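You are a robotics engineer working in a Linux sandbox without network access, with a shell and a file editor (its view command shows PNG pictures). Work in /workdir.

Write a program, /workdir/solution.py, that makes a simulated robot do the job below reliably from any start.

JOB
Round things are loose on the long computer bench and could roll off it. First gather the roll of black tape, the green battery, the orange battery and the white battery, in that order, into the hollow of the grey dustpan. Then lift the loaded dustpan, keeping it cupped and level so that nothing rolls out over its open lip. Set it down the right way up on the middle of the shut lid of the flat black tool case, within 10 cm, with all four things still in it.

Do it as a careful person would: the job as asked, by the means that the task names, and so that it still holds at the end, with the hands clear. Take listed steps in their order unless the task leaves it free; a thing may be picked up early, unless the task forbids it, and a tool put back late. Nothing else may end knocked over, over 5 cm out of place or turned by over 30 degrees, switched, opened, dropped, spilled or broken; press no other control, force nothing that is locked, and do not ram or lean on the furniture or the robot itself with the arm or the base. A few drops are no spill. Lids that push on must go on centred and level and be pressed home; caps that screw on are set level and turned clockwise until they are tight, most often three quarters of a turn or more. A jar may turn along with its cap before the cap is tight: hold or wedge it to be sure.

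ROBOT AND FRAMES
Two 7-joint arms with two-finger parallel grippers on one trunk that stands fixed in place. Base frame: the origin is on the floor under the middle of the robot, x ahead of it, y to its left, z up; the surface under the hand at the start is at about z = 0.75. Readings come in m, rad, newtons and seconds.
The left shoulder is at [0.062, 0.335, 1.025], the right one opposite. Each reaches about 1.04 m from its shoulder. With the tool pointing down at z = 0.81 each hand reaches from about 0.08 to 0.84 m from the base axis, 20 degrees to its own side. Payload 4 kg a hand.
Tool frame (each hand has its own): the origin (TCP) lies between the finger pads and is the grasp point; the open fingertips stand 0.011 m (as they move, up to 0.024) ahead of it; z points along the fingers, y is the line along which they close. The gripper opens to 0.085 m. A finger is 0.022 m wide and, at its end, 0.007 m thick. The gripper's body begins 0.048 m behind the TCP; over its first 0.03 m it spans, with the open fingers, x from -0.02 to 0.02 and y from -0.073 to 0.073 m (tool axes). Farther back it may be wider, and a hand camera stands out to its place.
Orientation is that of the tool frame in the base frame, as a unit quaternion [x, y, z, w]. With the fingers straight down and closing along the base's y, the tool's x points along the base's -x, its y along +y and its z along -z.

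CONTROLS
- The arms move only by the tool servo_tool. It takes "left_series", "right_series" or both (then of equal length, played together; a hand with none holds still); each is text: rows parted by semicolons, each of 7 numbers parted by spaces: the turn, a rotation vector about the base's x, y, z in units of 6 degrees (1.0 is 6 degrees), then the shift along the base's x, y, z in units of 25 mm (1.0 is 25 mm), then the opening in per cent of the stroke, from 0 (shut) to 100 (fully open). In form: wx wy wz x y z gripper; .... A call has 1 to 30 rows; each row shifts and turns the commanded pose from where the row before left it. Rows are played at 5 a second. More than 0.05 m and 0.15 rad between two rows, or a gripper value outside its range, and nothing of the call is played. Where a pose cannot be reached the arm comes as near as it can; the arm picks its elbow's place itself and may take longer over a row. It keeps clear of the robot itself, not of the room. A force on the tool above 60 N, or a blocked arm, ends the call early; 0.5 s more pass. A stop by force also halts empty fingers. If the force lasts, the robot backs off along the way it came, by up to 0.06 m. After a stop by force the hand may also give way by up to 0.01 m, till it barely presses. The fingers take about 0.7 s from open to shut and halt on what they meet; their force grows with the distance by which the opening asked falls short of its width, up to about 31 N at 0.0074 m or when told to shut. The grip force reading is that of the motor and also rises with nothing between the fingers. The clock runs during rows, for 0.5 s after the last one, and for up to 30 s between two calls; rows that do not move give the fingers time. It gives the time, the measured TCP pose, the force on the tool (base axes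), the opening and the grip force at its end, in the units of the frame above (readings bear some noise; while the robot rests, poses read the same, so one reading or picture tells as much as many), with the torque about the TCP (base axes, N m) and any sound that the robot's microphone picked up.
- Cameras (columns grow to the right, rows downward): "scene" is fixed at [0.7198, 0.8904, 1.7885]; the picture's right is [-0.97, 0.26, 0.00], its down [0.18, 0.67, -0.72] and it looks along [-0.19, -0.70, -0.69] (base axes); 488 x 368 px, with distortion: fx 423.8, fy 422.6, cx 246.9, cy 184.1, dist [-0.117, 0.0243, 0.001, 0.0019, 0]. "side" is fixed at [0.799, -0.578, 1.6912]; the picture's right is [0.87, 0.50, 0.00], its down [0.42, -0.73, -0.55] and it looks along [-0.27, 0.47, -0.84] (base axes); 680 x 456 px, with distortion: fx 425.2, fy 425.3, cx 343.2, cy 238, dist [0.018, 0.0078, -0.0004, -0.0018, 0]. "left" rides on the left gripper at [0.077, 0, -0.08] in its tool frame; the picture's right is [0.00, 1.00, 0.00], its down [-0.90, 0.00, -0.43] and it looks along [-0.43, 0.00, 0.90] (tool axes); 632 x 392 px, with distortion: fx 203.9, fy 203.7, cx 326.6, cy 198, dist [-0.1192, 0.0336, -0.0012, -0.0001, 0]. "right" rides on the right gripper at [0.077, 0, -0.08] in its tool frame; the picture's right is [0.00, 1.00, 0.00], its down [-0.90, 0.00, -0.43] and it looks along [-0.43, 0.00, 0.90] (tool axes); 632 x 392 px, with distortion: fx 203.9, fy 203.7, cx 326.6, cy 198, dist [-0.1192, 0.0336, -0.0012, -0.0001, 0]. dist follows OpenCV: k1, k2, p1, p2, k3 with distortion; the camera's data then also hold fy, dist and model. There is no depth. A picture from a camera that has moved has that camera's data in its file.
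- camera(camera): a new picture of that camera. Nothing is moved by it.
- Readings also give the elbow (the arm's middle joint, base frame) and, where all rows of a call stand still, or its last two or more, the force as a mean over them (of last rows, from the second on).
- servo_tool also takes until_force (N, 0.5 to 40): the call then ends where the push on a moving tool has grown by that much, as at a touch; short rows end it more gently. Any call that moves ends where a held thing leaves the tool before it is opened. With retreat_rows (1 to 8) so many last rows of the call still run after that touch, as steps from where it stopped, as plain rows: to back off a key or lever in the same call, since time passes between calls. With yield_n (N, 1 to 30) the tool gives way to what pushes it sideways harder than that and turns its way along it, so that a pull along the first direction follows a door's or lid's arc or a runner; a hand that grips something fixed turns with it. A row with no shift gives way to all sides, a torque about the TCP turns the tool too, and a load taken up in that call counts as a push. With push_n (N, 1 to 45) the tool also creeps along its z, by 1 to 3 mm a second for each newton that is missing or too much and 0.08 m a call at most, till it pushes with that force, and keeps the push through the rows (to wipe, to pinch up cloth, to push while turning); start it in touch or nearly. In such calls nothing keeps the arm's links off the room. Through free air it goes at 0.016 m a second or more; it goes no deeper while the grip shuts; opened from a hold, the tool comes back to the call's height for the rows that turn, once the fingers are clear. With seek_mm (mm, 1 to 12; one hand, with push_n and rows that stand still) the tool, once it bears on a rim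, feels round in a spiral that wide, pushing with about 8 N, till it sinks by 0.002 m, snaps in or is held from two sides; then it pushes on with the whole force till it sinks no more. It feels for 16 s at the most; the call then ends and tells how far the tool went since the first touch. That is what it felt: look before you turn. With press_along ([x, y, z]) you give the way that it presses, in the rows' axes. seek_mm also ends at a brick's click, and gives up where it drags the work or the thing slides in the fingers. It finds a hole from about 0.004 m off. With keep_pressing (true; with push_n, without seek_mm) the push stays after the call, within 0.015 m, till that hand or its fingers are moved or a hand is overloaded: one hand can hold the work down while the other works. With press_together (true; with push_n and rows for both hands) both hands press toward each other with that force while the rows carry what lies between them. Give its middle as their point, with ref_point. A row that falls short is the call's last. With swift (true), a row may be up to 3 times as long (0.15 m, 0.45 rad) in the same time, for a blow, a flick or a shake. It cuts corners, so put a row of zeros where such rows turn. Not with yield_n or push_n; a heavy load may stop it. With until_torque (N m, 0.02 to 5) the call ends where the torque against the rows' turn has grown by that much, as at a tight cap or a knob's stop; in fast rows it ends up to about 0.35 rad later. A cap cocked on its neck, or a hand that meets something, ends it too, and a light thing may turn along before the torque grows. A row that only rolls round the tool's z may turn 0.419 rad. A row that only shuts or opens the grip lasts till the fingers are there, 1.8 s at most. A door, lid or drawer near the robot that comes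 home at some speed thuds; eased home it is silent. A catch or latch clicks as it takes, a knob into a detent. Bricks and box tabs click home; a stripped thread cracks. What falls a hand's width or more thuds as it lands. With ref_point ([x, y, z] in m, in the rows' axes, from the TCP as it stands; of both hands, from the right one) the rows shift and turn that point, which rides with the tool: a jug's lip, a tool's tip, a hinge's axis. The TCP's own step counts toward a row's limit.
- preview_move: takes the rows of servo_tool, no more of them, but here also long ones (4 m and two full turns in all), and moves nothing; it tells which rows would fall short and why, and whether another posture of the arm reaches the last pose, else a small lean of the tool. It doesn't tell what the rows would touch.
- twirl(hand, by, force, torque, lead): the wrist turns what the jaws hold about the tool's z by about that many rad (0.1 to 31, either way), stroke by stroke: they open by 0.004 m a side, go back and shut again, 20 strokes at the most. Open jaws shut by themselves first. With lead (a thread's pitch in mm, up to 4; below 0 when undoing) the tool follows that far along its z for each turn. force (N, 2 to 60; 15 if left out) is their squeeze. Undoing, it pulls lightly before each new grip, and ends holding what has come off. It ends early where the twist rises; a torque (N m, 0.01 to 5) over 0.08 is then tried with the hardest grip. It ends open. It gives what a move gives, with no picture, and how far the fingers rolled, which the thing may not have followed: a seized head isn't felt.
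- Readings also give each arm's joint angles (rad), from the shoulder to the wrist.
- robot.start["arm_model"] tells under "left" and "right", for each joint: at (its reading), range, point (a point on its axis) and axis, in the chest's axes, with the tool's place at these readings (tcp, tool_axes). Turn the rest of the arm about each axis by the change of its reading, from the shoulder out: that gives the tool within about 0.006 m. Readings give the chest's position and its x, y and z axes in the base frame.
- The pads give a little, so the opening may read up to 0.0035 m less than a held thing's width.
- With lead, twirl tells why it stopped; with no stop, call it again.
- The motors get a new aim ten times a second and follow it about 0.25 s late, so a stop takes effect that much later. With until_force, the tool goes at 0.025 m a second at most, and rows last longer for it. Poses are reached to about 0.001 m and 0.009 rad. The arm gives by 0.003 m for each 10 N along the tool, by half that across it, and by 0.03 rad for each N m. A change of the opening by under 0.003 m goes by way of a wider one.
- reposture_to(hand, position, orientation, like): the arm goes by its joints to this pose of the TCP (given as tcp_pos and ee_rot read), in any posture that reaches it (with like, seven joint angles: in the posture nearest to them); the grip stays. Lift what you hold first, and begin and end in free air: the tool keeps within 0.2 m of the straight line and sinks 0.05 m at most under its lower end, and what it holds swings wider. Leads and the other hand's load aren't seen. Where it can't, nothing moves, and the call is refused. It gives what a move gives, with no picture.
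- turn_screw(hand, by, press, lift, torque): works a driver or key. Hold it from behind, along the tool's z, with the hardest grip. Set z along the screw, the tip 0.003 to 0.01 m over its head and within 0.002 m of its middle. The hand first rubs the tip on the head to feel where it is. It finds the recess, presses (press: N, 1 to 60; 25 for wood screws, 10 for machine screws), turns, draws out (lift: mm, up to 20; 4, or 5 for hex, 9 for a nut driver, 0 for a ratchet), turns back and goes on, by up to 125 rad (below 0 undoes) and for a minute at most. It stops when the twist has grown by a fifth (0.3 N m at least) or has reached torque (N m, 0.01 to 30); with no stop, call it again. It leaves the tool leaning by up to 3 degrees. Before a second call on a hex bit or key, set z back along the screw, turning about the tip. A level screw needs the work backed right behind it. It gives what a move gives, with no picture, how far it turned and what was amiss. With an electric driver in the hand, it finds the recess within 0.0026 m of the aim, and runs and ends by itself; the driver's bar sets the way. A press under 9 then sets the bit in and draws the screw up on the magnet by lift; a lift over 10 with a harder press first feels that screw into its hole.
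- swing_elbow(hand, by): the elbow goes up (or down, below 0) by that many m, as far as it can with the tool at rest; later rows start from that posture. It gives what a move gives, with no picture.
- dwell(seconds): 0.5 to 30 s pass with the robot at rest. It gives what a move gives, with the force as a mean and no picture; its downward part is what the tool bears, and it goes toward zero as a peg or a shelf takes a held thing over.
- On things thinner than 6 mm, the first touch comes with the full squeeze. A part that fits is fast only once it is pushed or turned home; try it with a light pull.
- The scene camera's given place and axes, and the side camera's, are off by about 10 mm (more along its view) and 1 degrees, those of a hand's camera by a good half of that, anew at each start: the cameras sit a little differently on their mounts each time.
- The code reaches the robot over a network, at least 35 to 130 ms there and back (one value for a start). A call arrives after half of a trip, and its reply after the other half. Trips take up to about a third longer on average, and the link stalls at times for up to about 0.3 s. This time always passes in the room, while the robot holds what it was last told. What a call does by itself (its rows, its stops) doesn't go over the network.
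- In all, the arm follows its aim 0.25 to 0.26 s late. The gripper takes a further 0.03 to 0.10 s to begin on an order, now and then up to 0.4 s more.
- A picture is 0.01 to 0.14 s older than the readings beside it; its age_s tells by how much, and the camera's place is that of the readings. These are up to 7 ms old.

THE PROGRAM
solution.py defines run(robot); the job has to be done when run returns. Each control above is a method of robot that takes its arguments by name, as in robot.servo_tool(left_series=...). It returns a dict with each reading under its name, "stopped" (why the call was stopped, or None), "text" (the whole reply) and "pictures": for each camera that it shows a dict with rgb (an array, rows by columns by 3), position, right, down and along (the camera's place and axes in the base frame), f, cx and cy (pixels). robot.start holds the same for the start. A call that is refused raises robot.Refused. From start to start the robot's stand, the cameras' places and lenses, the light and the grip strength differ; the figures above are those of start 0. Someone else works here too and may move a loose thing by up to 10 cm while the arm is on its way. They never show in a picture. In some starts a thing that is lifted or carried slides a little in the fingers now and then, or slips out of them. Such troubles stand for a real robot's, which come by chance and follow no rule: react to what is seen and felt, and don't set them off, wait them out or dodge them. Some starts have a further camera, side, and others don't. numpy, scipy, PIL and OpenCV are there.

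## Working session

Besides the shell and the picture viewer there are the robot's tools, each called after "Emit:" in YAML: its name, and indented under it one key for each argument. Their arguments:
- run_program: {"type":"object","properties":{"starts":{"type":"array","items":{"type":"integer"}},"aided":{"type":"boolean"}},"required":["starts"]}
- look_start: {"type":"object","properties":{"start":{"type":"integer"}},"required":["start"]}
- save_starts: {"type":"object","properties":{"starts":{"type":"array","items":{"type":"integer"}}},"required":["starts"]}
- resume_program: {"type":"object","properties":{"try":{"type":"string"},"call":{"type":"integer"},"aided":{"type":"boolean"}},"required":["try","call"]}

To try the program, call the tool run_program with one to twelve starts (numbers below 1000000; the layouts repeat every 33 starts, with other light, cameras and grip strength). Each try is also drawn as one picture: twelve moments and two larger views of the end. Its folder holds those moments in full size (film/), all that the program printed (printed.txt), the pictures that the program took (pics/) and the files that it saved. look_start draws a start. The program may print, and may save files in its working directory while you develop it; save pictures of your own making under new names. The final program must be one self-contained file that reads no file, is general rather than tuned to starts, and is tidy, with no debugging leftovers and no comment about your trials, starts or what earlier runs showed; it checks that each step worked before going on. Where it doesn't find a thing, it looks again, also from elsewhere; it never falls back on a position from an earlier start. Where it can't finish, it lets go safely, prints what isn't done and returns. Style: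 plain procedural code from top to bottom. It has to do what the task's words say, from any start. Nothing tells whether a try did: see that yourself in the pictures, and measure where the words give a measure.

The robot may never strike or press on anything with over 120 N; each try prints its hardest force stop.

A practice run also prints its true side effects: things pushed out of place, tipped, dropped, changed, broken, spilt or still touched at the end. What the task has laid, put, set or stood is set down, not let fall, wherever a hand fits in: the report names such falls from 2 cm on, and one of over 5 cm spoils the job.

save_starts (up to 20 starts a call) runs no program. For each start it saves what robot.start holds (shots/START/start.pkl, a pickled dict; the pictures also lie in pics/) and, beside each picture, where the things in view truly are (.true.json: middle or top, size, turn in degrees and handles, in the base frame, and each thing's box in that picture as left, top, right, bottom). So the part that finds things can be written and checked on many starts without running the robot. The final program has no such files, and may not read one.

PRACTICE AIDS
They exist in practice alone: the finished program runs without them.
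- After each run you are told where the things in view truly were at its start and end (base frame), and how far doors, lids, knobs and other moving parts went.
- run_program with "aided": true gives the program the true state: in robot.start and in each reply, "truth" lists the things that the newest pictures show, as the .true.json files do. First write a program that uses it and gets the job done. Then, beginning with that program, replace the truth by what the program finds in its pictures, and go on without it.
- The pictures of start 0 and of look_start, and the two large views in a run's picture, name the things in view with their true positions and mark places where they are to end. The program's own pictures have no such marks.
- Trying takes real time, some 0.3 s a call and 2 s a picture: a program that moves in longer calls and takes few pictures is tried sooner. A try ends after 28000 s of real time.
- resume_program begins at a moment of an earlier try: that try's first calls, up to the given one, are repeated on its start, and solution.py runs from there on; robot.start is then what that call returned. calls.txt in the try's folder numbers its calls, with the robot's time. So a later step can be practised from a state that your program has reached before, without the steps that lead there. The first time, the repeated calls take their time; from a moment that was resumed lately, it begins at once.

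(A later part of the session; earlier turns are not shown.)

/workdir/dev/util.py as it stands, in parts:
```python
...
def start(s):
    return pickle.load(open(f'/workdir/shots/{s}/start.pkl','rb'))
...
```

Emit:
run_program:
  starts: [1,2,3,4,5,6]
  aided: true

```text
start 1: the program ran to its end; ended at 144 s after 88 calls; force stops 0; side effects: none; picture: runs/004_start1/film.png
truly, at the start (base frame, m): insulating tape middle [0.43, 0.1, 0.759], turned -90.0 degrees; dustpan top [0.48, -0.291, 0.755], turned 0.0 degrees; green cell middle [0.406, -0.065, 0.757], turned -10.0 degrees; orange cell middle [0.521, 0.046, 0.757], turned -20.0 degrees; white cell middle [0.533, -0.062, 0.757], turned 30.0 degrees; dustpan middle [0.442, -0.291, 0.782], turned 0.0 degrees; tool case lid middle [0.792, 0.415, 0.811], turned to -0.0 degrees (shut 0.0, open 100.0); cable plug middle [0.457, 0.208, 0.754], turned -55.0 degrees; thin data cable middle [0.531, 0.278, 0.752]; monitor middle [0.781, -0.302, 0.942], turned -95.0 degrees; red meter probe middle [0.679, 0.144, 0.757], turned 125.0 degrees; strap buckle middle [0.642, 0.288, 0.757], turned -66.0 degrees; red test lead middle [0.678, -0.027, 0.757]; black meter probe middle [0.695, -0.154, 0.757], turned 145.0 degrees
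truly, at the end (base frame, m): insulating tape middle [0.75, 0.395, 0.841], turned -90.0 degrees; dustpan top [0.771, 0.41, 0.833], turned 0.0 degrees; green cell middle [0.749, 0.332, 0.839], turned -90.0 degrees; orange cell middle [0.746, 0.485, 0.839], turned -90.0 degrees; white cell middle [0.752, 0.454, 0.839], turned -90.0 degrees; dustpan middle [0.734, 0.41, 0.86], turned 0.0 degrees; tool case lid middle [0.792, 0.415, 0.811], turned to -0.0 degrees (shut 0.0, open 100.0); black tool case middle [0.779, 0.414, 0.771], turned -87.0 degrees; strap buckle middle [0.642, 0.288, 0.757], turned -66.0 degrees; mouse cord middle [0.623, 0.539, 0.753]; blue card reader middle [0.78, 0.278, 0.77], turned -87.0 degrees; thin data cable middle [0.531, 0.278, 0.752]; mouse middle [0.482, 0.501, 0.768], turned -78.0 degrees; power bank middle [0.786, 0.193, 0.762], turned -85.0 degrees; red meter probe middle [0.679, 0.144, 0.757], turned 125.0 degrees; cable plug middle [0.457, 0.208, 0.754], turned -55.0 degrees
truly, parts that move: tool case lid turns from 0 (shut) to 100 (open) degrees: -0 at the start, -0 to -0 on the way, -0 at the end; far yellow multimeter dial dial turns from 0 (shut) to 120 (open) degrees: 0 at the start, 0 to 0 on the way, 0 at the end; near yellow multimeter dial dial turns from 0 (shut) to 120 (open) degrees: 0 at the start, 0 to 0 on the way, 0 at the end
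F [0.0, 0.3, 0.8] M [-0.03, 0.02, 0.0] w 0.0512
   grip 0.0216 41.9 [-0.7, 0.8, 0.4] [0.21, 0.1, 0.07] None
   dwell [-1.2, 0.5, 0.4] [-0.3, -0.23, 0.06] 0.0216 41.7
   T dustpan [0.442, -0.291, 0.782] 0.0 0
113.3  l [  0.384  -0.291   0.822 180.      0.      0.   ] e [-0.8  0.4 -0.2  0.2  0.  -0.2] F [0.0, -1.4, -4.2] M [-0.03, 0.29, -0.03] w 0.0216
   dwell [-0.6, -0.2, -3.5] [0.01, 0.32, 0.02] 0.0216 41.9
   T dustpan [0.441, -0.29, 0.812] 0.0 0
   T insulating tape [0.457, -0.305, 0.793] -90.0 1
   T green cell [0.456, -0.366, 0.791] -90.0 91
   T orange cell [0.453, -0.214, 0.791] -90.0 91
   T white cell [0.459, -0.245, 0.791] -90.0 91
117.4  l [  0.444  -0.291   0.832 180.      0.      0.   ] e [-2.7  1.5 -0.   0.2 -0.2 -0.3] F [0.0, -0.1, -3.5] M [0.0, 0.31, 0.02] w 0.0216
123.1  l [  0.444   0.11    0.852 180.      0.      0.   ] e [-1.5 -0.5 -0.1  0.2  0.1  0. ] F [0.3, 0.5, -4.2] M [0.0, 0.29, 0.01] w 0.0216
   T dustpan [0.5, 0.11, 0.842] 0.0 0
127.8  l [  0.414   0.41    0.903 180.      0.      0.   ] e [-2.1 -0.2 -0.1  0.2  0.1 -0.1] F [-0.9, 0.1, -4.1] M [0.0, 0.32, 0.0] w 0.0216
   T dustpan [0.469, 0.41, 0.889] 0.0 4
131.9  l [  0.677   0.41    0.903 180.      0.      0.   ] e [-1.  -0.5 -1.2  0.2  0.  -0.3] F [-0.8, 0.0, -3.4] M [0.01, 0.32, -0.03] w 0.0216
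   T dustpan [0.733, 0.41, 0.888] 0.0 4
   T insulating tape [0.749, 0.395, 0.869] -90.0 3
   T green cell [0.747, 0.332, 0.866] -92.0 87
   T orange cell [0.745, 0.484, 0.866] -92.0 87
   T white cell [0.75, 0.453, 0.866] -92.0 87
   dwell [0.9, 0.4, -3.6] [-0.01, 0.32, -0.02] 0.0216 42.0
   STOPPED stopped in row 15 (left hand): the force on the tool changed by as much as was asked; the commanded pose now lies on the row's line, as far along as the tool got
137.1  l [  0.677   0.41    0.863 180.      0.      0.   ] e [-1.2 -1.3  7.2  0.2  0.  -1.3] F [0.3, 0.6, -0.5] M [0.05, 0.04, 0.03] w 0.0216
   dwell [-0.1, 0.6, -2.1] [-0.12, -0.37, -0.03] 0.0216 42.1
   T dustpan [0.734, 0.41, 0.86] 0.0 0
   grip 0.0499 0.0 [0.0, 0.3, 0.0] [0.03, -0.01, 0.0] None
142.4  l [  0.676   0.409   0.99  180.229   0.003  -1.26 ] e [-0.8  0.9 -0.6  0.  -0.   1. ] F [0.5, 0.9, -0.6] M [-0.02, -0.01, -0.01] w 0.0499
   grip 0.0848 0.0 [-0.5, 0.1, -0.1] [-0.01, 0.01, -0.05] None
   T dustpan [0.734, 0.41, 0.86] 0.0 0
   T insulating tape [0.75, 0.395, 0.841] -90.0 0
   T green cell [0.749, 0.332, 0.839] -90.0 90
   T orange cell [0.746, 0.485, 0.839] -90.0 90
   T white cell [0.752, 0.454, 0.839] -90.0 90

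start 2: the program ran to its end; ended at 171 s after 190 calls; force stops 0; side effects: none; picture: runs/004_start2/film.png
truly, at the start (base frame, m): insulating tape middle [0.43, 0.05, 0.759], turned -90.0 degrees; dustpan top [0.48, -0.341, 0.755], turned 0.0 degrees; green cell middle [0.406, -0.115, 0.757], turned -10.0 degrees; orange cell middle [0.521, -0.004, 0.757], turned -20.0 degrees; white cell middle [0.533, -0.112, 0.757], turned 30.0 degrees; dustpan middle [0.442, -0.341, 0.782], turned 0.0 degrees; tool case lid middle [0.792, 0.365, 0.811], turned to -0.0 degrees (shut 0.0, open 100.0); monitor middle [0.781, -0.352, 0.942], turned -95.0 degrees; cable plug middle [0.457, 0.158, 0.754], turned -55.0 degrees; thin data cable middle [0.531, 0.228, 0.752]; monitor power button middle [0.707, -0.565, 0.841], slid to -0.0 (shut 0.0, open 0.003); strap buckle middle [0.642, 0.238, 0.757], turned -66.0 degrees; red meter probe middle [0.679, 0.094, 0.757], turned 125.0 degrees; monitor cord middle [0.86, -0.31, 0.864]; black meter probe middle [0.695, -0.204, 0.757], turned 145.0 degrees; blue card reader middle [0.78, 0.228, 0.77], turned -87.0 degrees
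truly, at the end (base frame, m): insulating tape middle [0.43, 0.05, 0.759], turned -90.0 degrees; dustpan top [0.48, -0.341, 0.755], turned 0.0 degrees; green cell middle [0.406, -0.115, 0.757], turned -10.0 degrees; orange cell middle [0.521, -0.004, 0.757], turned -20.0 degrees; white cell middle [0.533, -0.112, 0.757], turned 30.0 degrees; dustpan middle [0.442, -0.341, 0.782], turned 0.0 degrees; tool case lid middle [0.792, 0.365, 0.811], turned to -0.0 degrees (shut 0.0, open 100.0); black tool case middle [0.779, 0.364, 0.771], turned -87.0 degrees; strap buckle middle [0.642, 0.238, 0.757], turned -66.0 degrees; mouse cord middle [0.623, 0.489, 0.753]; blue card reader middle [0.78, 0.228, 0.77], turned -87.0 degrees; thin data cable middle [0.531, 0.228, 0.752]; mouse middle [0.482, 0.451, 0.768], turned -78.0 degrees; black meter probe middle [0.695, -0.204, 0.757], turned 145.0 degrees; power bank middle [0.786, 0.143, 0.762], turned -85.0 degrees; red test lead middle [0.678, -0.077, 0.757]
truly, parts that move: tool case lid turns from 0 (shut) to 100 (open) degrees: -0 at the start, -0 to -0 on the way, -0 at the end; monitor power button slides from 0 (shut) to 3 (open) mm: -0 at the start, -0 to -0 on the way, -0 at the end; far yellow multimeter dial dial turns from 0 (shut) to 120 (open) degrees: 0 at the start, 0 to 0 on the way, 0 at the end
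.3  -0.   -0.1] F [-0.6, 0.0, 0.7] M [-0.01, -0.03, 0.04] w 0.0512
138.4  l [  0.384  -0.341   0.792 180.      0.      0.   ] e [ 45.3 366.  222.9  -0.3  -0.   -0.1] F [1.3, 0.4, -0.6] M [-0.03, -0.03, 0.0] w 0.0512
   grip 0.0 28.3 [0.7, -0.1, -0.7] [-0.02, -0.03, 0.0] None
   dwell [0.5, 0.2, -0.5] [-0.02, -0.01, -0.02] 0.0 27.8
   T dustpan [0.442, -0.341, 0.782] 0.0 0
145.1  l [  0.384  -0.341   0.822 180.      0.      0.   ] e [ 45.3 366.  192.9  -0.3  -0.   -0.1] F [0.8, -0.3, 0.0] M [0.05, 0.0, 0.02] w 0.0
   dwell [-0.3, -0.3, -0.2] [0.03, -0.02, 0.0] 0.0 28.4
   T dustpan [0.442, -0.341, 0.782] 0.0 0
   T insulating tape [0.43, 0.05, 0.759] -90.0 0
   T green cell [0.406, -0.115, 0.757] -10.0 90
   T orange cell [0.521, -0.004, 0.757] -20.0 90
   T white cell [0.533, -0.112, 0.757] 30.0 90
148.7  l [  0.444  -0.341   0.832 180.      0.      0.   ] e [-14.7 366.  182.9  -0.3  -0.   -0.1] F [0.0, -0.7, 0.4] M [-0.02, 0.01, 0.02] w 0.0
149.5  l [  0.444   0.06    0.852 180.      0.      0.   ] e [-14.7 -35.  162.9  -0.3  -0.   -0.1] F [-0.1, -0.5, -0.3] M [0.01, -0.01, -0.01] w 0.0
   T dustpan [0.442, -0.341, 0.782] 0.0 0
154.8  l [  0.414   0.36    0.903 180.      0.      0.   ] e [-0.   0.1 -0.4  0.1  0.   0. ] F [0.6, 0.3, -0.2] M [-0.02, -0.03, 0.0] w 0.0
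   T dustpan [0.442, -0.341, 0.782] 0.0 0
158.8  l [  0.677   0.36    0.903 180.      0.      0.   ] e [-0.5 -0.4 -0.1  0.   0.   0. ] F [0.1, 0.4, -0.6] M [-0.03, 0.0, -0.01] w 0.0
   T dustpan [0.442, -0.341, 0.782] 0.0 0
   T insulating tape [0.43, 0.05, 0.759] -90.0 0
   T green cell [0.406, -0.115, 0.757] -10.0 90
   T orange cell [0.521, -0.004, 0.757] -20.0 90
   T white cell [0.533, -0.112, 0.757] 30.0 90
   dwell [-0.5, 0.0, -0.2] [-0.04, 0.01, -0.01] 0.0 27.8
164.3  l [  0.677   0.36    0.863 180.      0.      0.   ] e [ 0.  -0.2 -0.4  0.1  0.   0. ] F [-0.4, -0.5, 0.1] M [0.02, 0.01, 0.0] w 0.0
   dwell [0.3, -0.3, 0.1] [-0.03, -0.02, -0.03] 0.0 28.4
   T dustpan [0.442, -0.341, 0.782] 0.0 0
   grip 0.0497 0.0 [0.5, -0.5, 0.9] [-0.01, 0.0, -0.03] None
169.7  l [  0.677   0.36    0.983 180.      0.      0.   ] e [-1.2  0.1 -0.3  0.   0.  -0.1] F [-0.1, 0.1, 0.8] M [-0.01, -0.01, 0.0] w 0.0497
   grip 0.0851 0.0 [-0.4, 0.5, 0.4] [0.01, -0.02, -0.01] None
   T dustpan [0.442, -0.341, 0.782] 0.0 0
   T insulating tape [0.43, 0.05, 0.759] -90.0 0
   T green cell [0.406, -0.115, 0.757] -10.0 90
   T orange cell [0.521, -0.004, 0.757] -20.0 90
   T white cell [0.533, -0.112, 0.757] 30.0 90

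start 3: the program ran to its end; ended at 144 s after 96 calls; force stops 0; side effects: carabiner was pushed out of place; dustpan is still touched; picture: runs/004_start3/film.png
truly, at the start (base frame, m): insulating tape middle [0.43, 0.0, 0.759], turned -90.0 degrees; dustpan top [0.48, -0.39, 0.755], turned 0.0 degrees; green cell middle [0.406, -0.165, 0.757], turned -10.0 degrees; orange cell middle [0.521, -0.054, 0.757], turned -20.0 degrees; white cell middle [0.533, -0.162, 0.757], turned 30.0 degrees; dustpan middle [0.442, -0.391, 0.782], turned 0.0 degrees; tool case lid middle [0.792, 0.315, 0.811], turned to -0.0 degrees (shut 0.0, open 100.0); cable plug middle [0.456, 0.108, 0.754], turned -55.0 degrees; thin data cable middle [0.531, 0.178, 0.752]; strap buckle middle [0.642, 0.188, 0.757], turned -66.0 degrees; red meter probe middle [0.679, 0.044, 0.757], turned 125.0 degrees; monitor middle [0.781, -0.402, 0.942], turned -95.0 degrees
truly, at the end (base frame, m): insulating tape middle [0.626, 0.311, 0.764], turned -80.0 degrees; dustpan top [0.487, 0.309, 0.805], turned 0.0 degrees; green cell middle [0.638, 0.266, 0.757], turned 62.0 degrees; orange cell middle [0.547, 0.421, 0.787], turned -141.0 degrees; white cell middle [0.547, 0.403, 0.787], turned -75.0 degrees; dustpan middle [0.461, 0.309, 0.844], turned 0.0 degrees; tool case lid middle [0.792, 0.315, 0.811], turned to -0.0 degrees (shut 0.0, open 100.0); mouse middle [0.482, 0.401, 0.768], turned -78.0 degrees; thin data cable middle [0.531, 0.178, 0.752]; cable plug middle [0.456, 0.108, 0.754], turned -55.0 degrees; strap buckle middle [0.641, 0.391, 0.755], turned -72.0 degrees; mouse cord middle [0.628, 0.456, 0.753]; black tool case middle [0.779, 0.314, 0.771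], turned -87.0 degrees; blue card reader middle [0.78, 0.178, 0.77], turned -87.0 degrees; red meter probe middle [0.68, 0.045, 0.757], turned 122.0 degrees; power bank middle [0.786, 0.094, 0.762], turned -85.0 degrees
truly, parts that move: tool case lid turns from 0 (shut) to 100 (open) degrees: -0 at the start, -0 to -0 on the way, -0 at the end; far yellow multimeter dial dial turns from 0 (shut) to 120 (open) degrees: 0 at the start, 0 to 0 on the way, 0 at the end; near yellow multimeter dial dial turns from 0 (shut) to 120 (open) degrees: 0 at the start, 0 to 0 on the way, 0 at the end
 4.8 -0.1 -0.  -0.2] F [0.1, 0.0, -2.3] M [-0.21, 0.09, -0.04] w 0.0217
   dwell [0.1, -0.3, -1.4] [0.22, -0.07, 0.01] 0.0217 35.5
   grip 0.0502 0.0 [0.3, -0.1, -0.3] [-0.02, 0.01, 0.0] None
116.3  r [   0.392   -0.25     0.95  -180.       0.       0.   ] e [ 0.6 -1.4  0.3 -0.1 -0.2  0. ] F [-0.6, 0.0, -0.5] M [0.0, 0.02, 0.0] w 0.0502
   T dustpan [0.45, -0.251, 0.782] 0.0 0
   T insulating tape [0.466, -0.266, 0.763] -83.0 0
   T green cell [0.463, -0.327, 0.761] -90.0 90
   T orange cell [0.469, -0.174, 0.761] -91.0 90
   T white cell [0.461, -0.205, 0.761] -90.0 90
120.0 park r [   0.42   -0.68    1.08 -180.      0.      0.  ] e [ 1.4 -0.8 -2.4 -0.1 -0.2  0.1] F [0.2, 1.4, 0.7] M [0.01, -0.05, -0.01] w 0.0502
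124.7 to pan l [  0.422  -0.211   0.95  180.      0.      0.   ] e [ 2.4  1.2 -0.2  0.1  0.   0. ] F [-0.4, -0.7, -0.2] M [0.0, -0.01, 0.0] w 0.0851
   T dustpan [0.45, -0.251, 0.782] 0.0 0
126.1  l [  0.392  -0.251   0.85  180.      0.      0.   ] e [ 4.   1.1 -0.5  0.1  0.   0. ] F [0.9, 0.8, -0.7] M [-0.01, -0.01, -0.01] w 0.0512
   STOPPED stopped in row 2 (left hand): the force on the tool changed by as much as was asked; the commanded pose now lies on the row's line, as far along as the tool got
128.6  l [  0.392  -0.251   0.792 180.      0.      0.   ] e [ 4.9 -0.7 26.6  0.2 -0.1 -0. ] F [-0.1, 0.4, 0.2] M [0.03, -0.02, -0.01] w 0.0512
   grip 0.0223 36.3 [-0.5, 2.1, 5.6] [-0.13, -0.08, -0.04] None
   dwell [-0.6, 2.3, 5.7] [0.05, 0.01, -0.03] 0.0223 35.6
   T dustpan [0.45, -0.252, 0.782] 0.0 0
132.3  l [  0.392  -0.251   0.822 180.      0.      0.   ] e [-0.3 -0.4  0.2  0.2 -0.1 -0.2] F [-0.1, -0.9, 0.9] M [-0.06, -0.03, -0.01] w 0.0223
   dwell [0.0, -0.1, -1.1] [-0.13, -0.06, -0.02] 0.0223 35.3
   T dustpan [0.444, -0.251, 0.782] 0.0 0
   T insulating tape [0.46, -0.266, 0.763] -83.0 0
   T green cell [0.458, -0.326, 0.761] -90.0 90
   T orange cell [0.463, -0.174, 0.761] -90.0 90
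   T white cell [0.455, -0.205, 0.761] -90.0 90
135.7  l [  0.452  -0.251   0.832 180.      0.      0.   ] e [-4.   0.6  0.6  0.2 -0.   0.3] F [-0.3, -0.1, -3.7] M [0.06, 0.17, -0.01] w 0.0223
139.7  l [  0.452   0.01    0.852 180.      0.      0.   ] e [-3.5  1.  -0.2  0.1  0.1  0.1] F [-0.4, 0.1, -4.3] M [0.01, 0.21, -0.01] w 0.0223
   T dustpan [0.497, 0.011, 0.804] 0.0 8
144.3  l [  0.422   0.31    0.903 180.      0.      0.   ] e [-2.1 -0.1  1.2 -0.1 -0.  -0.1] F [0.0, -0.3, -1.3] M [-0.07, 0.07, -0.09] w 0.0223
   T dustpan [0.461, 0.309, 0.844] 0.0 21

start 4: the program ran to its end; ended at 141 s after 88 calls; force stops 0; side effects: none; picture: runs/004_start4/film.png
truly, at the start (base frame, m): insulating tape middle [0.43, 0.1, 0.759], turned -90.0 degrees; dustpan top [0.48, -0.29, 0.755], turned 0.0 degrees; green cell middle [0.406, -0.065, 0.757], turned -10.0 degrees; orange cell middle [0.521, 0.046, 0.757], turned -20.0 degrees; white cell middle [0.533, -0.062, 0.757], turned 30.0 degrees; dustpan middle [0.442, -0.291, 0.782], turned 0.0 degrees; tool case lid middle [0.792, 0.415, 0.811], turned to -0.0 degrees (shut 0.0, open 100.0); cable plug middle [0.456, 0.208, 0.754], turned -55.0 degrees; thin data cable middle [0.531, 0.278, 0.752]; strap buckle middle [0.642, 0.288, 0.757], turned -66.0 degrees; red meter probe middle [0.679, 0.144, 0.757], turned 125.0 degrees; red test lead middle [0.678, -0.027, 0.757]; power bank middle [0.786, 0.194, 0.762], turned -85.0 degrees; blue card reader middle [0.78, 0.278, 0.77], turned -87.0 degrees; monitor middle [0.781, -0.302, 0.942], turned -95.0 degrees; near yellow multimeter dial dial middle [0.792, 0.028, 0.793], turned to 0.0 degrees (shut 0.0, open 120.0)
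truly, at the end (base frame, m): insulating tape middle [0.75, 0.395, 0.841], turned -90.0 degrees; dustpan top [0.773, 0.411, 0.833], turned 0.0 degrees; green cell middle [0.748, 0.339, 0.839], turned -90.0 degrees; orange cell middle [0.752, 0.489, 0.839], turned -90.0 degrees; white cell middle [0.75, 0.459, 0.839], turned -90.0 degrees; dustpan middle [0.735, 0.41, 0.86], turned 0.0 degrees; tool case lid middle [0.792, 0.415, 0.811], turned to -0.0 degrees (shut 0.0, open 100.0); black tool case middle [0.779, 0.414, 0.771], turned -87.0 degrees; strap buckle middle [0.642, 0.288, 0.757], turned -66.0 degrees; mouse cord middle [0.623, 0.539, 0.753]; blue card reader middle [0.78, 0.278, 0.77], turned -87.0 degrees; thin data cable middle [0.531, 0.278, 0.752]; mouse middle [0.482, 0.501, 0.768], turned -78.0 degrees; power bank middle [0.786, 0.194, 0.762], turned -85.0 degrees; red meter probe middle [0.679, 0.144, 0.757], turned 125.0 degrees; rear black meter probe middle [0.883, 0.206, 0.757], turned 89.0 degrees
truly, parts that move: tool case lid turns from 0 (shut) to 100 (open) degrees: -0 at the start, -0 to -0 on the way, -0 at the end; near yellow multimeter dial dial turns from 0 (shut) to 120 (open) degrees: 0 at the start, 0 to 0 on the way, 0 at the end; far yellow multimeter dial dial turns from 0 (shut) to 120 (open) degrees: 0 at the start, 0 to 0 on the way, 0 at the end; monitor power button slides from 0 (shut) to 3 (open) mm: -0 at the start, -0 to -0 on the way, -0 at the end
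0. ] F [-0.4, 0.2, -0.2] M [-0.01, -0.03, 0.02] w 0.0513
   grip 0.0215 41.7 [0.8, 0.6, -1.1] [0.21, 0.26, 0.0] None
   dwell [-0.5, -0.3, 0.4] [-0.05, -0.19, -0.03] 0.0215 42.1
   T dustpan [0.442, -0.291, 0.782] 0.0 0
111.0  l [  0.384  -0.291   0.822 180.      0.      0.   ] e [ 1.3  0.8 -0.   0.2  0.  -0.1] F [-0.1, -0.3, -3.0] M [-0.01, 0.29, -0.01] w 0.0215
   dwell [-0.7, 0.5, -3.3] [0.0, 0.33, 0.02] 0.0215 41.8
   T dustpan [0.443, -0.29, 0.812] 0.0 0
   T insulating tape [0.458, -0.306, 0.794] -90.0 1
   T green cell [0.456, -0.364, 0.791] -90.0 91
   T orange cell [0.46, -0.216, 0.791] -90.0 91
   T white cell [0.458, -0.245, 0.791] -90.0 91
114.7  l [  0.444  -0.291   0.832 180.      0.      0.   ] e [-0.5  4.3  0.3  0.2 -0.2 -0. ] F [-0.2, 0.9, -3.9] M [0.01, 0.36, -0.01] w 0.0215
120.5  l [  0.444   0.11    0.852 180.      0.      0.   ] e [ 0.2  0.  -0.4  0.2 -0.1 -0. ] F [-0.7, 0.1, -3.3] M [-0.04, 0.32, 0.0] w 0.0215
   T dustpan [0.501, 0.11, 0.842] 0.0 0
125.1  l [  0.414   0.41    0.903 180.      0.      0.   ] e [ 1.5  0.8  0.2  0.2 -0.1 -0. ] F [-0.2, -0.1, -3.5] M [0.0, 0.33, 0.03] w 0.0215
   T dustpan [0.473, 0.411, 0.894] 0.0 0
129.2  l [  0.677   0.41    0.903 180.      0.      0.   ] e [ 0.2 -0.3 -0.6  0.2 -0.1 -0. ] F [0.6, -0.1, -4.0] M [0.0, 0.29, 0.0] w 0.0215
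   T dustpan [0.735, 0.41, 0.893] 0.0 0
   T insulating tape [0.75, 0.394, 0.874] -90.0 0
   T green cell [0.748, 0.339, 0.872] -90.0 90
   T orange cell [0.752, 0.488, 0.872] -90.0 90
   T white cell [0.75, 0.459, 0.872] -90.0 90
   dwell [0.7, 0.2, -3.0] [-0.03, 0.32, 0.02] 0.0215 41.5
   STOPPED stopped in row 15 (left hand): the force on the tool changed by as much as was asked; the commanded pose now lies on the row's line, as far along as the tool got
134.6  l [  0.677   0.41    0.863 180.      0.      0.   ] e [ 0.5  0.1  6.4  0.2  0.  -0.1] F [-0.2, 0.3, -3.4] M [0.11, 0.12, -0.07] w 0.0215
   dwell [0.1, -1.7, -2.9] [0.03, 0.04, -0.12] 0.0215 41.9
   T dustpan [0.735, 0.41, 0.86] 0.0 0
   grip 0.0499 0.0 [0.3, -0.4, 0.2] [0.0, 0.04, 0.01] None
139.8  l [  0.678   0.41    0.989 180.229   0.     -0.115] e [0.9 0.5 0.  0.  0.  0. ] F [0.4, -0.6, 1.1] M [0.02, 0.0, -0.01] w 0.0499
   grip 0.0851 0.0 [0.2, 0.3, 0.4] [0.0, -0.01, 0.02] None
   T dustpan [0.735, 0.41, 0.86] 0.0 0
   T insulating tape [0.75, 0.395, 0.841] -90.0 0
   T green cell [0.748, 0.339, 0.839] -90.0 90
   T orange cell [0.752, 0.489, 0.839] -90.0 90
   T white cell [0.75, 0.459, 0.839] -90.0 90

start 5: the program ran to its end; ended at 163 s after 106 calls; force stops 0; side effects: none; picture: runs/004_start5/film.png
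truly, at the start (base frame, m): insulating tape middle [0.43, 0.05, 0.759], turned -90.0 degrees; dustpan top [0.48, -0.341, 0.755], turned 0.0 degrees; green cell middle [0.406, -0.115, 0.757], turned -10.0 degrees; orange cell middle [0.521, -0.004, 0.757], turned -20.0 degrees; white cell middle [0.533, -0.112, 0.757], turned 30.0 degrees; dustpan middle [0.442, -0.341, 0.782], turned 0.0 degrees; tool case lid middle [0.792, 0.365, 0.811], turned to -0.0 degrees (shut 0.0, open 100.0); thin data cable middle [0.531, 0.228, 0.752]; cable plug middle [0.457, 0.158, 0.754], turned -55.0 degrees; strap buckle middle [0.642, 0.238, 0.757], turned -66.0 degrees; red meter probe middle [0.679, 0.094, 0.757], turned 125.0 degrees; mouse middle [0.482, 0.451, 0.768], turned -78.0 degrees; blue card reader middle [0.78, 0.228, 0.77], turned -87.0 degrees; monitor middle [0.781, -0.352, 0.942], turned -95.0 degrees; power bank middle [0.786, 0.143, 0.762], turned -85.0 degrees; red test lead middle [0.678, -0.077, 0.757]
truly, at the end (base frame, m): insulating tape middle [0.75, 0.344, 0.841], turned -91.0 degrees; dustpan top [0.772, 0.36, 0.833], turned 0.0 degrees; green cell middle [0.747, 0.281, 0.839], turned -90.0 degrees; orange cell middle [0.75, 0.432, 0.839], turned -90.0 degrees; white cell middle [0.751, 0.401, 0.839], turned -90.0 degrees; dustpan middle [0.734, 0.36, 0.86], turned 0.0 degrees; tool case lid middle [0.792, 0.365, 0.811], turned to -0.0 degrees (shut 0.0, open 100.0); black tool case middle [0.779, 0.364, 0.771], turned -87.0 degrees; strap buckle middle [0.642, 0.238, 0.757], turned -66.0 degrees; mouse cord middle [0.623, 0.489, 0.753]; blue card reader middle [0.78, 0.228, 0.77], turned -87.0 degrees; thin data cable middle [0.531, 0.228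, 0.752]; mouse middle [0.482, 0.451, 0.768], turned -78.0 degrees; power bank middle [0.786, 0.143, 0.762], turned -85.0 degrees; red meter probe middle [0.679, 0.094, 0.757], turned 125.0 degrees; rear black meter probe middle [0.883, 0.156, 0.757], turned 89.0 degrees
truly, parts that move: tool case lid turns from 0 (shut) to 100 (open) degrees: -0 at the start, -0 to -0 on the way, -0 at the end; far yellow multimeter dial dial turns from 0 (shut) to 120 (open) degrees: 0 at the start, 0 to 0 on the way, 0 at the end; near yellow multimeter dial dial turns from 0 (shut) to 120 (open) degrees: 0 at the start, 0 to 0 on the way, 0 at the end
F [0.6, 0.3, -0.3] M [-0.02, -0.02, 0.03] w 0.0514
   grip 0.0216 28.7 [0.6, 0.6, 0.7] [0.09, 0.04, -0.01] None
   dwell [-0.2, 0.0, -0.3] [-0.17, -0.06, -0.02] 0.0216 28.8
   T dustpan [0.453, -0.202, 0.782] 0.0 0
134.7  l [  0.395  -0.202   0.822 180.      0.      0.   ] e [-0.1  0.8 -0.1 -0.2  0.1 -0. ] F [0.6, 0.6, -3.8] M [-0.01, 0.29, 0.01] w 0.0216
   dwell [-0.1, 0.1, -3.8] [-0.01, 0.3, 0.02] 0.0216 28.7
   T dustpan [0.451, -0.201, 0.811] 0.0 1
   T insulating tape [0.467, -0.217, 0.792] -91.0 1
   T green cell [0.464, -0.278, 0.789] -91.0 89
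   T orange cell [0.467, -0.128, 0.789] -91.0 89
   T white cell [0.467, -0.159, 0.789] -91.0 89
138.2  l [  0.455  -0.202   0.832 180.      0.      0.   ] e [ 0.3  0.7 -1.  -0.1  0.1 -0. ] F [-0.5, 0.5, -3.4] M [0.01, 0.27, -0.02] w 0.0216
142.2  l [  0.455   0.06    0.852 180.      0.      0.   ] e [ 0.2 -0.6 -0.8 -0.2  0.1 -0. ] F [-0.1, 0.4, -4.1] M [0.0, 0.3, -0.02] w 0.0216
   T dustpan [0.512, 0.059, 0.84] 0.0 2
146.9  l [  0.425   0.36    0.903 180.      0.      0.   ] e [-0.3  0.4  0.2 -0.1  0.1 -0.1] F [-1.8, 0.5, -2.8] M [0.01, 0.33, 0.01] w 0.0216
   T dustpan [0.481, 0.361, 0.892] 0.0 2
150.9  l [  0.677   0.36    0.903 180.      0.      0.   ] e [ 0.7 -0.7 -1.3 -0.2  0.1 -0. ] F [-0.1, -0.6, -2.9] M [0.02, 0.32, 0.02] w 0.0216
   T dustpan [0.734, 0.359, 0.891] 0.0 2
   T insulating tape [0.75, 0.343, 0.871] -91.0 1
   T green cell [0.746, 0.281, 0.869] -92.0 89
   T orange cell [0.749, 0.431, 0.869] -92.0 89
   T white cell [0.75, 0.4, 0.869] -92.0 89
   dwell [0.3, 0.7, -4.3] [0.01, 0.33, -0.02] 0.0216 29.1
   STOPPED stopped in row 15 (left hand): the force on the tool changed by as much as was asked; the commanded pose now lies on the row's line, as far along as the tool got
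156.2  l [  0.677   0.36    0.863 180.      0.      0.   ] e [ 0.5 -0.3  6.2 -0.2 -0.  -1.1] F [0.7, -0.7, -2.0] M [0.13, 0.09, 0.0] w 0.0216
   dwell [0.2, 1.3, -1.8] [-0.05, -0.07, -0.02] 0.0216 28.9
   T dustpan [0.735, 0.36, 0.861] 0.0 0
   grip 0.05 0.0 [-1.2, 1.2, 0.2] [0.0, -0.01, 0.02] None
161.4  l [  0.678   0.36    0.989 179.771  -0.002  -1.146] e [ 0.5  0.3 -0.3  0.  -0.1  1. ] F [-0.4, 0.0, 0.4] M [-0.02, 0.0, 0.02] w 0.05
   grip 0.0847 0.1 [0.0, -0.6, 0.2] [0.02, 0.0, -0.03] None
   T dustpan [0.734, 0.36, 0.86] 0.0 0
   T insulating tape [0.75, 0.344, 0.841] -91.0 0
   T green cell [0.747, 0.281, 0.839] -90.0 90
   T orange cell [0.75, 0.432, 0.839] -90.0 90
   T white cell [0.751, 0.401, 0.839] -90.0 90

start 6: the program ran to its end; ended at 175 s after 107 calls; force stops 0; side effects: none; picture: runs/004_start6/film.png
truly, at the start (base frame, m): insulating tape middle [0.43, 0.0, 0.759], turned -90.0 degrees; dustpan top [0.48, -0.391, 0.755], turned 0.0 degrees; green cell middle [0.406, -0.165, 0.757], turned -10.0 degrees; orange cell middle [0.521, -0.054, 0.757], turned -20.0 degrees; white cell middle [0.533, -0.162, 0.757], turned 30.0 degrees; dustpan middle [0.442, -0.391, 0.782], turned 0.0 degrees; tool case lid middle [0.792, 0.315, 0.811], turned to -0.0 degrees (shut 0.0, open 100.0); cable plug middle [0.457, 0.108, 0.754], turned -55.0 degrees; monitor middle [0.781, -0.402, 0.942], turned -95.0 degrees; thin data cable middle [0.531, 0.178, 0.752]; strap buckle middle [0.642, 0.188, 0.757], turned -66.0 degrees; red meter probe middle [0.679, 0.044, 0.757], turned 125.0 degrees; black meter probe middle [0.695, -0.254, 0.757], turned 145.0 degrees; mouse middle [0.482, 0.401, 0.768], turned -78.0 degrees; red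 test lead middle [0.678, -0.127, 0.757]
truly, at the end (base frame, m): insulating tape middle [0.513, 0.217, 0.773], turned -104.0 degrees; dustpan top [0.565, 0.308, 0.791], turned -1.0 degrees; green cell middle [0.588, 0.195, 0.782], turned -88.0 degrees; orange cell middle [0.551, 0.248, 0.783], turned -141.0 degrees; white cell middle [0.549, 0.227, 0.779], turned 39.0 degrees; dustpan middle [0.523, 0.304, 0.81], turned -1.0 degrees; tool case lid middle [0.813, 0.309, 0.811], turned to -0.0 degrees (shut 0.0, open 100.0); strap buckle middle [0.642, 0.188, 0.757], turned -66.0 degrees; black tool case middle [0.8, 0.309, 0.771], turned -90.0 degrees; mouse cord middle [0.623, 0.439, 0.753]; blue card reader middle [0.78, 0.178, 0.77], turned -87.0 degrees; thin data cable middle [0.531, 0.178, 0.752]; mouse middle [0.482, 0.401, 0.768], turned -78.0 degrees; power bank middle [0.786, 0.093, 0.762], turned -85.0 degrees; red meter probe middle [0.678, 0.052, 0.757], turned 125.0 degrees; rear black meter probe middle [0.883, 0.106, 0.757], turned 89.0 degrees
truly, parts that move: tool case lid turns from 0 (shut) to 100 (open) degrees: -0 at the start, -0 to -0 on the way, -0 at the end; far yellow multimeter dial dial turns from 0 (shut) to 120 (open) degrees: 0 at the start, 0 to 0 on the way, 0 at the end; near yellow multimeter dial dial turns from 0 (shut) to 120 (open) degrees: 0 at the start, 0 to 0 on the way, 0 at the end
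      0.      0.   ] e [ 2.5  2.6 26.6 -0.1 -0.  -0.1] F [-1.0, 0.4, 0.8] M [-0.02, -0.01, 0.0] w 0.0511
   grip 0.022 34.6 [0.1, -0.2, 6.3] [0.31, 0.1, -0.03] None
   dwell [-0.8, 0.1, 5.8] [-0.04, -0.03, -0.04] 0.022 34.6
   T dustpan [0.452, -0.25, 0.782] 0.0 0
140.5  l [  0.394  -0.252   0.822 180.      0.      0.   ] e [ 0.6  0.7 -0.3  0.   0.1 -0.1] F [0.9, 1.0, 4.5] M [0.01, 0.09, -0.03] w 0.022
   dwell [1.1, 1.5, 3.7] [0.07, -0.03, 0.04] 0.022 34.0
   T dustpan [0.45, -0.251, 0.782] 0.0 0
   T insulating tape [0.466, -0.267, 0.763] -90.0 0
   T green cell [0.465, -0.327, 0.761] -90.0 90
   T orange cell [0.467, -0.175, 0.761] -90.0 90
   T white cell [0.468, -0.205, 0.761] -90.0 90
144.2  l [  0.454  -0.252   0.832 180.      0.      0.   ] e [-2.9  0.6 -2.5 -0.1  0.2  0.3] F [-1.3, -0.6, -3.5] M [-0.01, 0.33, 0.01] w 0.022
148.3  l [  0.454   0.01    0.852 180.      0.      0.   ] e [ 0.  -0.3  0.4 -0.1  0.   0.3] F [0.2, 0.7, -3.6] M [-0.01, 0.3, 0.01] w 0.022
   T dustpan [0.51, 0.01, 0.811] 0.0 1
153.1  l [  0.424   0.31    0.903 180.      0.      0.   ] e [-1.8 -0.9 -0.8  0.3  0.1  0.3] F [1.4, 0.2, -3.3] M [-0.02, 0.27, -0.02] w 0.022
   T dustpan [0.478, 0.309, 0.861] 0.0 1
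   STOPPED stopped in row 11 (left hand): the held thing left the tool; the commanded pose is now the measured one
155.9  l [  0.677   0.31    0.903 180.      0.      0.   ] e [-107.    -2.5    4.7    0.1    0.     0. ] F [0.6, 0.6, -0.6] M [0.01, 0.01, 0.01] w 0.0
   T dustpan [0.523, 0.304, 0.81] -1.0 15
   T insulating tape [0.513, 0.221, 0.774] -102.0 15
   T green cell [0.588, 0.196, 0.782] -88.0 101
   T orange cell [0.556, 0.259, 0.786] -120.0 99
   T white cell [0.553, 0.245, 0.783] 24.0 99
   dwell [-0.6, 0.3, 0.4] [-0.01, -0.01, 0.0] 0.0 29.7
167.8  l [  0.677   0.31    0.863 180.      0.      0.   ] e [0.3 0.1 0.  0.1 0.  0. ] F [0.0, -0.9, 0.0] M [0.02, -0.02, 0.01] w 0.0
   dwell [-0.1, -0.2, 0.0] [0.0, 0.01, 0.01] 0.0 29.7
   T dustpan [0.523, 0.304, 0.81] -1.0 15
   grip 0.0505 0.2 [-0.1, -0.9, 1.0] [-0.03, 0.01, -0.02] None
173.5  l [  0.677   0.31    0.983 180.      0.      0.   ] e [-1.7  0.2 -1.1  0.1  0.   0. ] F [0.8, 0.7, 0.1] M [0.06, 0.02, -0.02] w 0.0505
   grip 0.0852 0.0 [0.9, 0.7, 0.2] [-0.03, -0.04, 0.0] None
   T dustpan [0.523, 0.304, 0.81] -1.0 15
   T insulating tape [0.513, 0.217, 0.773] -104.0 15
   T green cell [0.588, 0.195, 0.782] -88.0 101
   T orange cell [0.551, 0.248, 0.783] -141.0 89
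   T white cell [0.549, 0.227, 0.779] 39.0 89
```

```bash
cd /workdir; ls runs; grep -H -E "MOVED|LOST|MISSED|TEXT|STOPPED" runs/00[4-9]*/printed.txt | grep -v "as much as was asked" | cut -c1-250
```

```text
002_start0
003_start0
004_start1
004_start2
004_start3
004_start4
004_start5
004_start6
runs/004_start2/printed.txt:MISSED
runs/004_start2/printed.txt:MISSED
runs/004_start2/printed.txt:MISSED
runs/004_start2/printed.txt:MISSED
runs/004_start2/printed.txt:MISSED
runs/004_start2/printed.txt:MISSED
runs/004_start2/printed.txt:MISSED
runs/004_start2/printed.txt:MISSED
runs/004_start2/printed.txt:MISSED
runs/004_start2/printed.txt:MISSED
runs/004_start2/printed.txt:MISSED
runs/004_start2/printed.txt:MISSED
runs/004_start2/printed.txt:MISSED
runs/004_start2/printed.txt:MISSED
runs/004_start2/printed.txt:MISSED
runs/004_start2/printed.txt:MISSED
runs/004_start6/printed.txt:   STOPPED stopped in row 11 (left hand): the held thing left the tool; the commanded pose is now the measured one
```

```bash
cd /workdir; head -14 runs/004_start2/printed.txt | sed 's/  */ /g' | cut -c1-160; python3 - <<'E'
import pickle,sys
sys.path.insert(0,'dev')
from util import *
for s in range(20):
    d=start(s); print(s,d['left_joint angles'],d['right_joint angles'])
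L=pickle.load(open('runs/004_start2/log.pkl','rb'))
for l in L[0:10:2]: print(l['state']['right_joint angles'],l['state']['right_elbow'],l['state']['left_joint angles'])
print(L[8]['state']['text'])
E
```

```text
1.8 survey l [0.52 0.36 1.06 0. 0. 0. ] e [-0.6 -0.1 0.7 0. -0.1 0. ] F [-0.1, 0.8, 0.2] M [0.01, -0.03, 0.02] w 0.0852
1.8 survey r [ 0.48 -0.22 1.04 0. 0. 0. ] e [-0.5 0.2 -0.3 0. -0.1 -0.1] F [0.1, -0.3, 1.1] M [0.01, 0.0, -0.01] w 0.0853
4.4 survey l [ 0.55 0.38 1.06 60. 0. -12. ] e [-4.6 -3.2 -0.7 -9.4 0.1 2.1] F [-0.8, -0.1, 0.3] M [0.01, -0.03, -0.01] w 0.0852
4.4 survey r [ 0.47 -0.2 1.03 -60. 0. -12. ] e [ 2.4 -5.6 1.8 14.9 0.2 2.6] F [0.4, 0.2, 0.1] M [0.03, -0.03, -0.01] w 0.0853
5.5 survey l [ 0.55 0.36 1.06 120. -10. -12. ] e [ -4.2 15.8 0.1 -66.4 9.2 1.8] F [0.7, 0.0, 0.1] M [0.05, 0.01, -0.01] w 0.0852
5.5 survey r [ 0.47 -0.18 1.03 -120. 12. -5. ] e [ 1.5 -27.3 1.1 74.1 -11.8 -4.3] F [0.9, 0.0, -0.5] M [-0.01, -0.02, 0.03] w 0.0853
7.0 survey l [ 0.6 0.36 1.06 180. 0. -20. ] e [ -50.6 14.9 0. -118.2 -0.4 9.3] F [-0.8, 0.0, 0.0] M [0.0, -0.01, -0.01] w 0.0852
7.0 survey r [ 0.47 -0.2 1.04 -180. 0. -8. ] e [ -0.2 -9.6 -10.1 133. 0.3 -1.6] F [-0.8, -0.3, 0.6] M [0.04, 0.0, 0.0] w 0.0853
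12.3 l [ 0.45 0.45 1.1 180. 0. 0. ] e [-0.8 0. 0. -0.3 0.1 -0.3] F [0.0, -0.3, 0.8] M [0.02, 0.01, -0.03] w 0.0852
13.3 over insulating tape r [ 0.43 0.05 0.85 -180. 0. 0. ] e [ 38.5 -259.7 179. 133. 0.3 -9.6] F [0.0, -0.5, 0.9] M [-0.03, -0.01, 0.02] w 0.0853
 T insulating tape [0.43, 0.05, 0.759] -90.0 0
14.4 r [ 0.43 0.05 0.798 -180. 0. 0. ] e [ 38. -260.9 228.8 132.5 0.6 -9.8] F [0.0, -1.0, 0.7] M [-0.02, -0.01, 0.01] w 0.0853
15.3 r [ 0.43 0.05 0.773 -180. 0. 0. ] e [ 37. -259.9 252.9 132.2 0.5 -9.9] F [0.1, 0.6, -0.3] M [0.04, -0.02, -0.04] w 0.0853
 grip 0.0 28.0 [0.8, -0.7, 0.0] [-0.01, 0.02, 0.01] None
0 [0.393, 0.419, -0.286, 1.374, 0.117, 1.365, 2.463] [-0.932, 0.314, -1.527, 1.55, 0.312, 1.576, 2.552]
1 [0.134, 0.318, -0.492, 1.358, 0.148, 1.503, 2.527] [-0.01, 0.272, -0.593, 1.382, 0.15, 1.532, 2.571]
2 [-0.058, 0.534, -0.691, 1.323, 0.335, 1.401, 2.52] [0.433, 0.644, 1.093, 1.307, -0.564, 1.513, -2.541]
3 [0.396, 0.403, -0.302, 1.169, 0.117, 1.587, 2.468] [-0.815, 0.342, -1.473, 1.52, 0.34, 1.585, 2.494]
4 [-0.126, 0.517, -0.733, 1.37, 0.344, 1.382, 2.536] [-0.168, 0.257, -0.744, 1.389, 0.173, 1.562, 2.581]
5 [-0.18, 0.52, -0.829, 1.325, 0.377, 1.457, 2.519] [-0.553, 0.374, -1.262, 1.546, 0.356, 1.482, 2.421]
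6 [0.218, 0.363, -0.459, 1.311, 0.159, 1.504, 2.478] [-0.82, 0.492, -1.393, 1.491, 0.483, 1.557, 2.585]
7 [0.215, 0.328, -0.424, 1.257, 0.133, 1.583, 2.524] [-0.586, 0.351, -1.29, 1.484, 0.337, 1.557, 2.452]
8 [0.024, 0.267, -0.555, 1.321, 0.14, 1.592, 2.581] [-0.77, 0.497, -1.267, 1.637, 0.483, 1.368, 2.578]
9 [0.045, 0.562, -0.63, 1.25, 0.323, 1.428, 2.496] [2.105, -0.511, 1.258, 1.618, 0.489, 1.681, 2.311]
10 [-0.086, 0.298, -0.684, 1.508, 0.19, 1.401, 2.532] [-0.651, 0.592, -1.379, 1.47, 0.579, 1.548, 2.436]
11 [0.178, 0.314, -0.45, 1.264, 0.134, 1.593, 2.538] [-0.799, 0.555, -1.419, 1.559, 0.55, 1.501, 2.505]
12 [0.244, 0.353, -0.426, 1.244, 0.143, 1.573, 2.496] [-0.909, 0.415, -1.391, 1.424, 0.408, 1.632, 2.704]
13 [-0.016, 0.248, -0.548, 1.471, 0.129, 1.457, 2.608] [-0.689, 0.326, -1.325, 1.56, 0.318, 1.501, 2.498]
14 [0.105, 0.382, -0.579, 1.471, 0.211, 1.351, 2.445] [-0.717, 0.602, -1.491, 1.426, 0.602, 1.644, 2.435]
15 [0.325, 0.382, -0.353, 1.288, 0.129, 1.494, 2.477] [0.634, 0.494, 1.14, 1.51, -0.45, 1.426, -2.616]
16 [-0.017, 0.229, -0.51, 1.529, 0.112, 1.414, 2.642] [-0.771, 0.447, -1.578, 1.527, 0.447, 1.613, 2.354]
17 [-0.202, 0.534, -0.85, 1.377, 0.398, 1.407, 2.501] [-0.457, 0.51, -1.084, 1.429, 0.449, 1.466, 2.522]
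18 [0.267, 0.365, -0.41, 1.267, 0.143, 1.536, 2.484] [-0.787, 0.318, -1.41, 1.534, 0.312, 1.553, 2.522]
19 [0.044, 0.265, -0.504, 1.471, 0.129, 1.438, 2.592] [-0.206, 0.288, -0.833, 1.384, 0.211, 1.56, 2.532]
[1.021, 0.483, 1.201, 1.534, -0.452, 1.433, -2.941] [0.1758, -0.1605, 1.3932] [-0.503, 0.449, -0.696, 1.342, 0.281, 1.45, 2.965]
[1.068, 1.206, 2.272, 1.717, -1.169, 2.049, -3.054] [0.2643, 0.0067, 1.171] [-0.464, 0.351, -0.51, 1.45, 0.183, 1.215, 2.203]
[1.066, 1.206, 2.272, 1.721, -1.168, 2.047, -3.063] [0.2641, 0.0099, 1.1705] [-0.469, 0.347, -0.504, 1.45, 0.162, 1.208, 2.168]
[1.066, 1.206, 2.276, 1.737, -1.166, 2.044, -3.065] [0.2641, 0.0099, 1.1705] [-0.44, 0.346, -0.473, 1.45, 0.157, 1.199, 2.025]
[1.07, 1.208, 2.278, 1.742, -1.162, 2.042, -3.061] [0.2656, 0.0107, 1.1702] [-0.356, 0.223, -0.072, 1.429, 0.016, 1.482, 0.291]
clock: 13.3
left_tcp_pos: [0.4493, 0.4499, 1.0999]
left_ee_rot: [1.0, -0.004, 0.003, -0.001]
left_force: [0.5, 0.4, 0.0]
left_moment: [0.02, 0.04, 0.01]
left_grip_width: 0.0852
left_grasp_force: 0.1
left_joint angles: [-0.356, 0.223, -0.072, 1.429, 0.016, 1.482, 0.291]
left_elbow: [0.1456, 0.3673, 1.4372]
right_tcp_pos: [0.4685, -0.2097, 1.029]
right_ee_rot: [0.397, 0.914, 0.036, 0.076]
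right_force: [0.0, -0.5, 0.9]
right_moment: [-0.03, -0.01, 0.02]
right_grip_width: 0.0853
right_grasp_force: 0.1
right_joint angles: [1.07, 1.208, 2.278, 1.742, -1.162, 2.042, -3.061]
right_elbow: [0.2656, 0.0107, 1.1702]
right hand out of reach, approached as far as the arm can: row 2 (row 2: joint 6, 7 at its end (1 is at the shoulder); short by 0.005 m and 0.035 rad)
right joints allow a turn about the tool's z of: [0.0, -6.283]
chest position: [0.0, -0.0001, 1.0248]
chest axes: [[1.0, 0.0, 0.0], [0.0, 1.0, 0.0], [0.0, 0.0, 1.0]]
```

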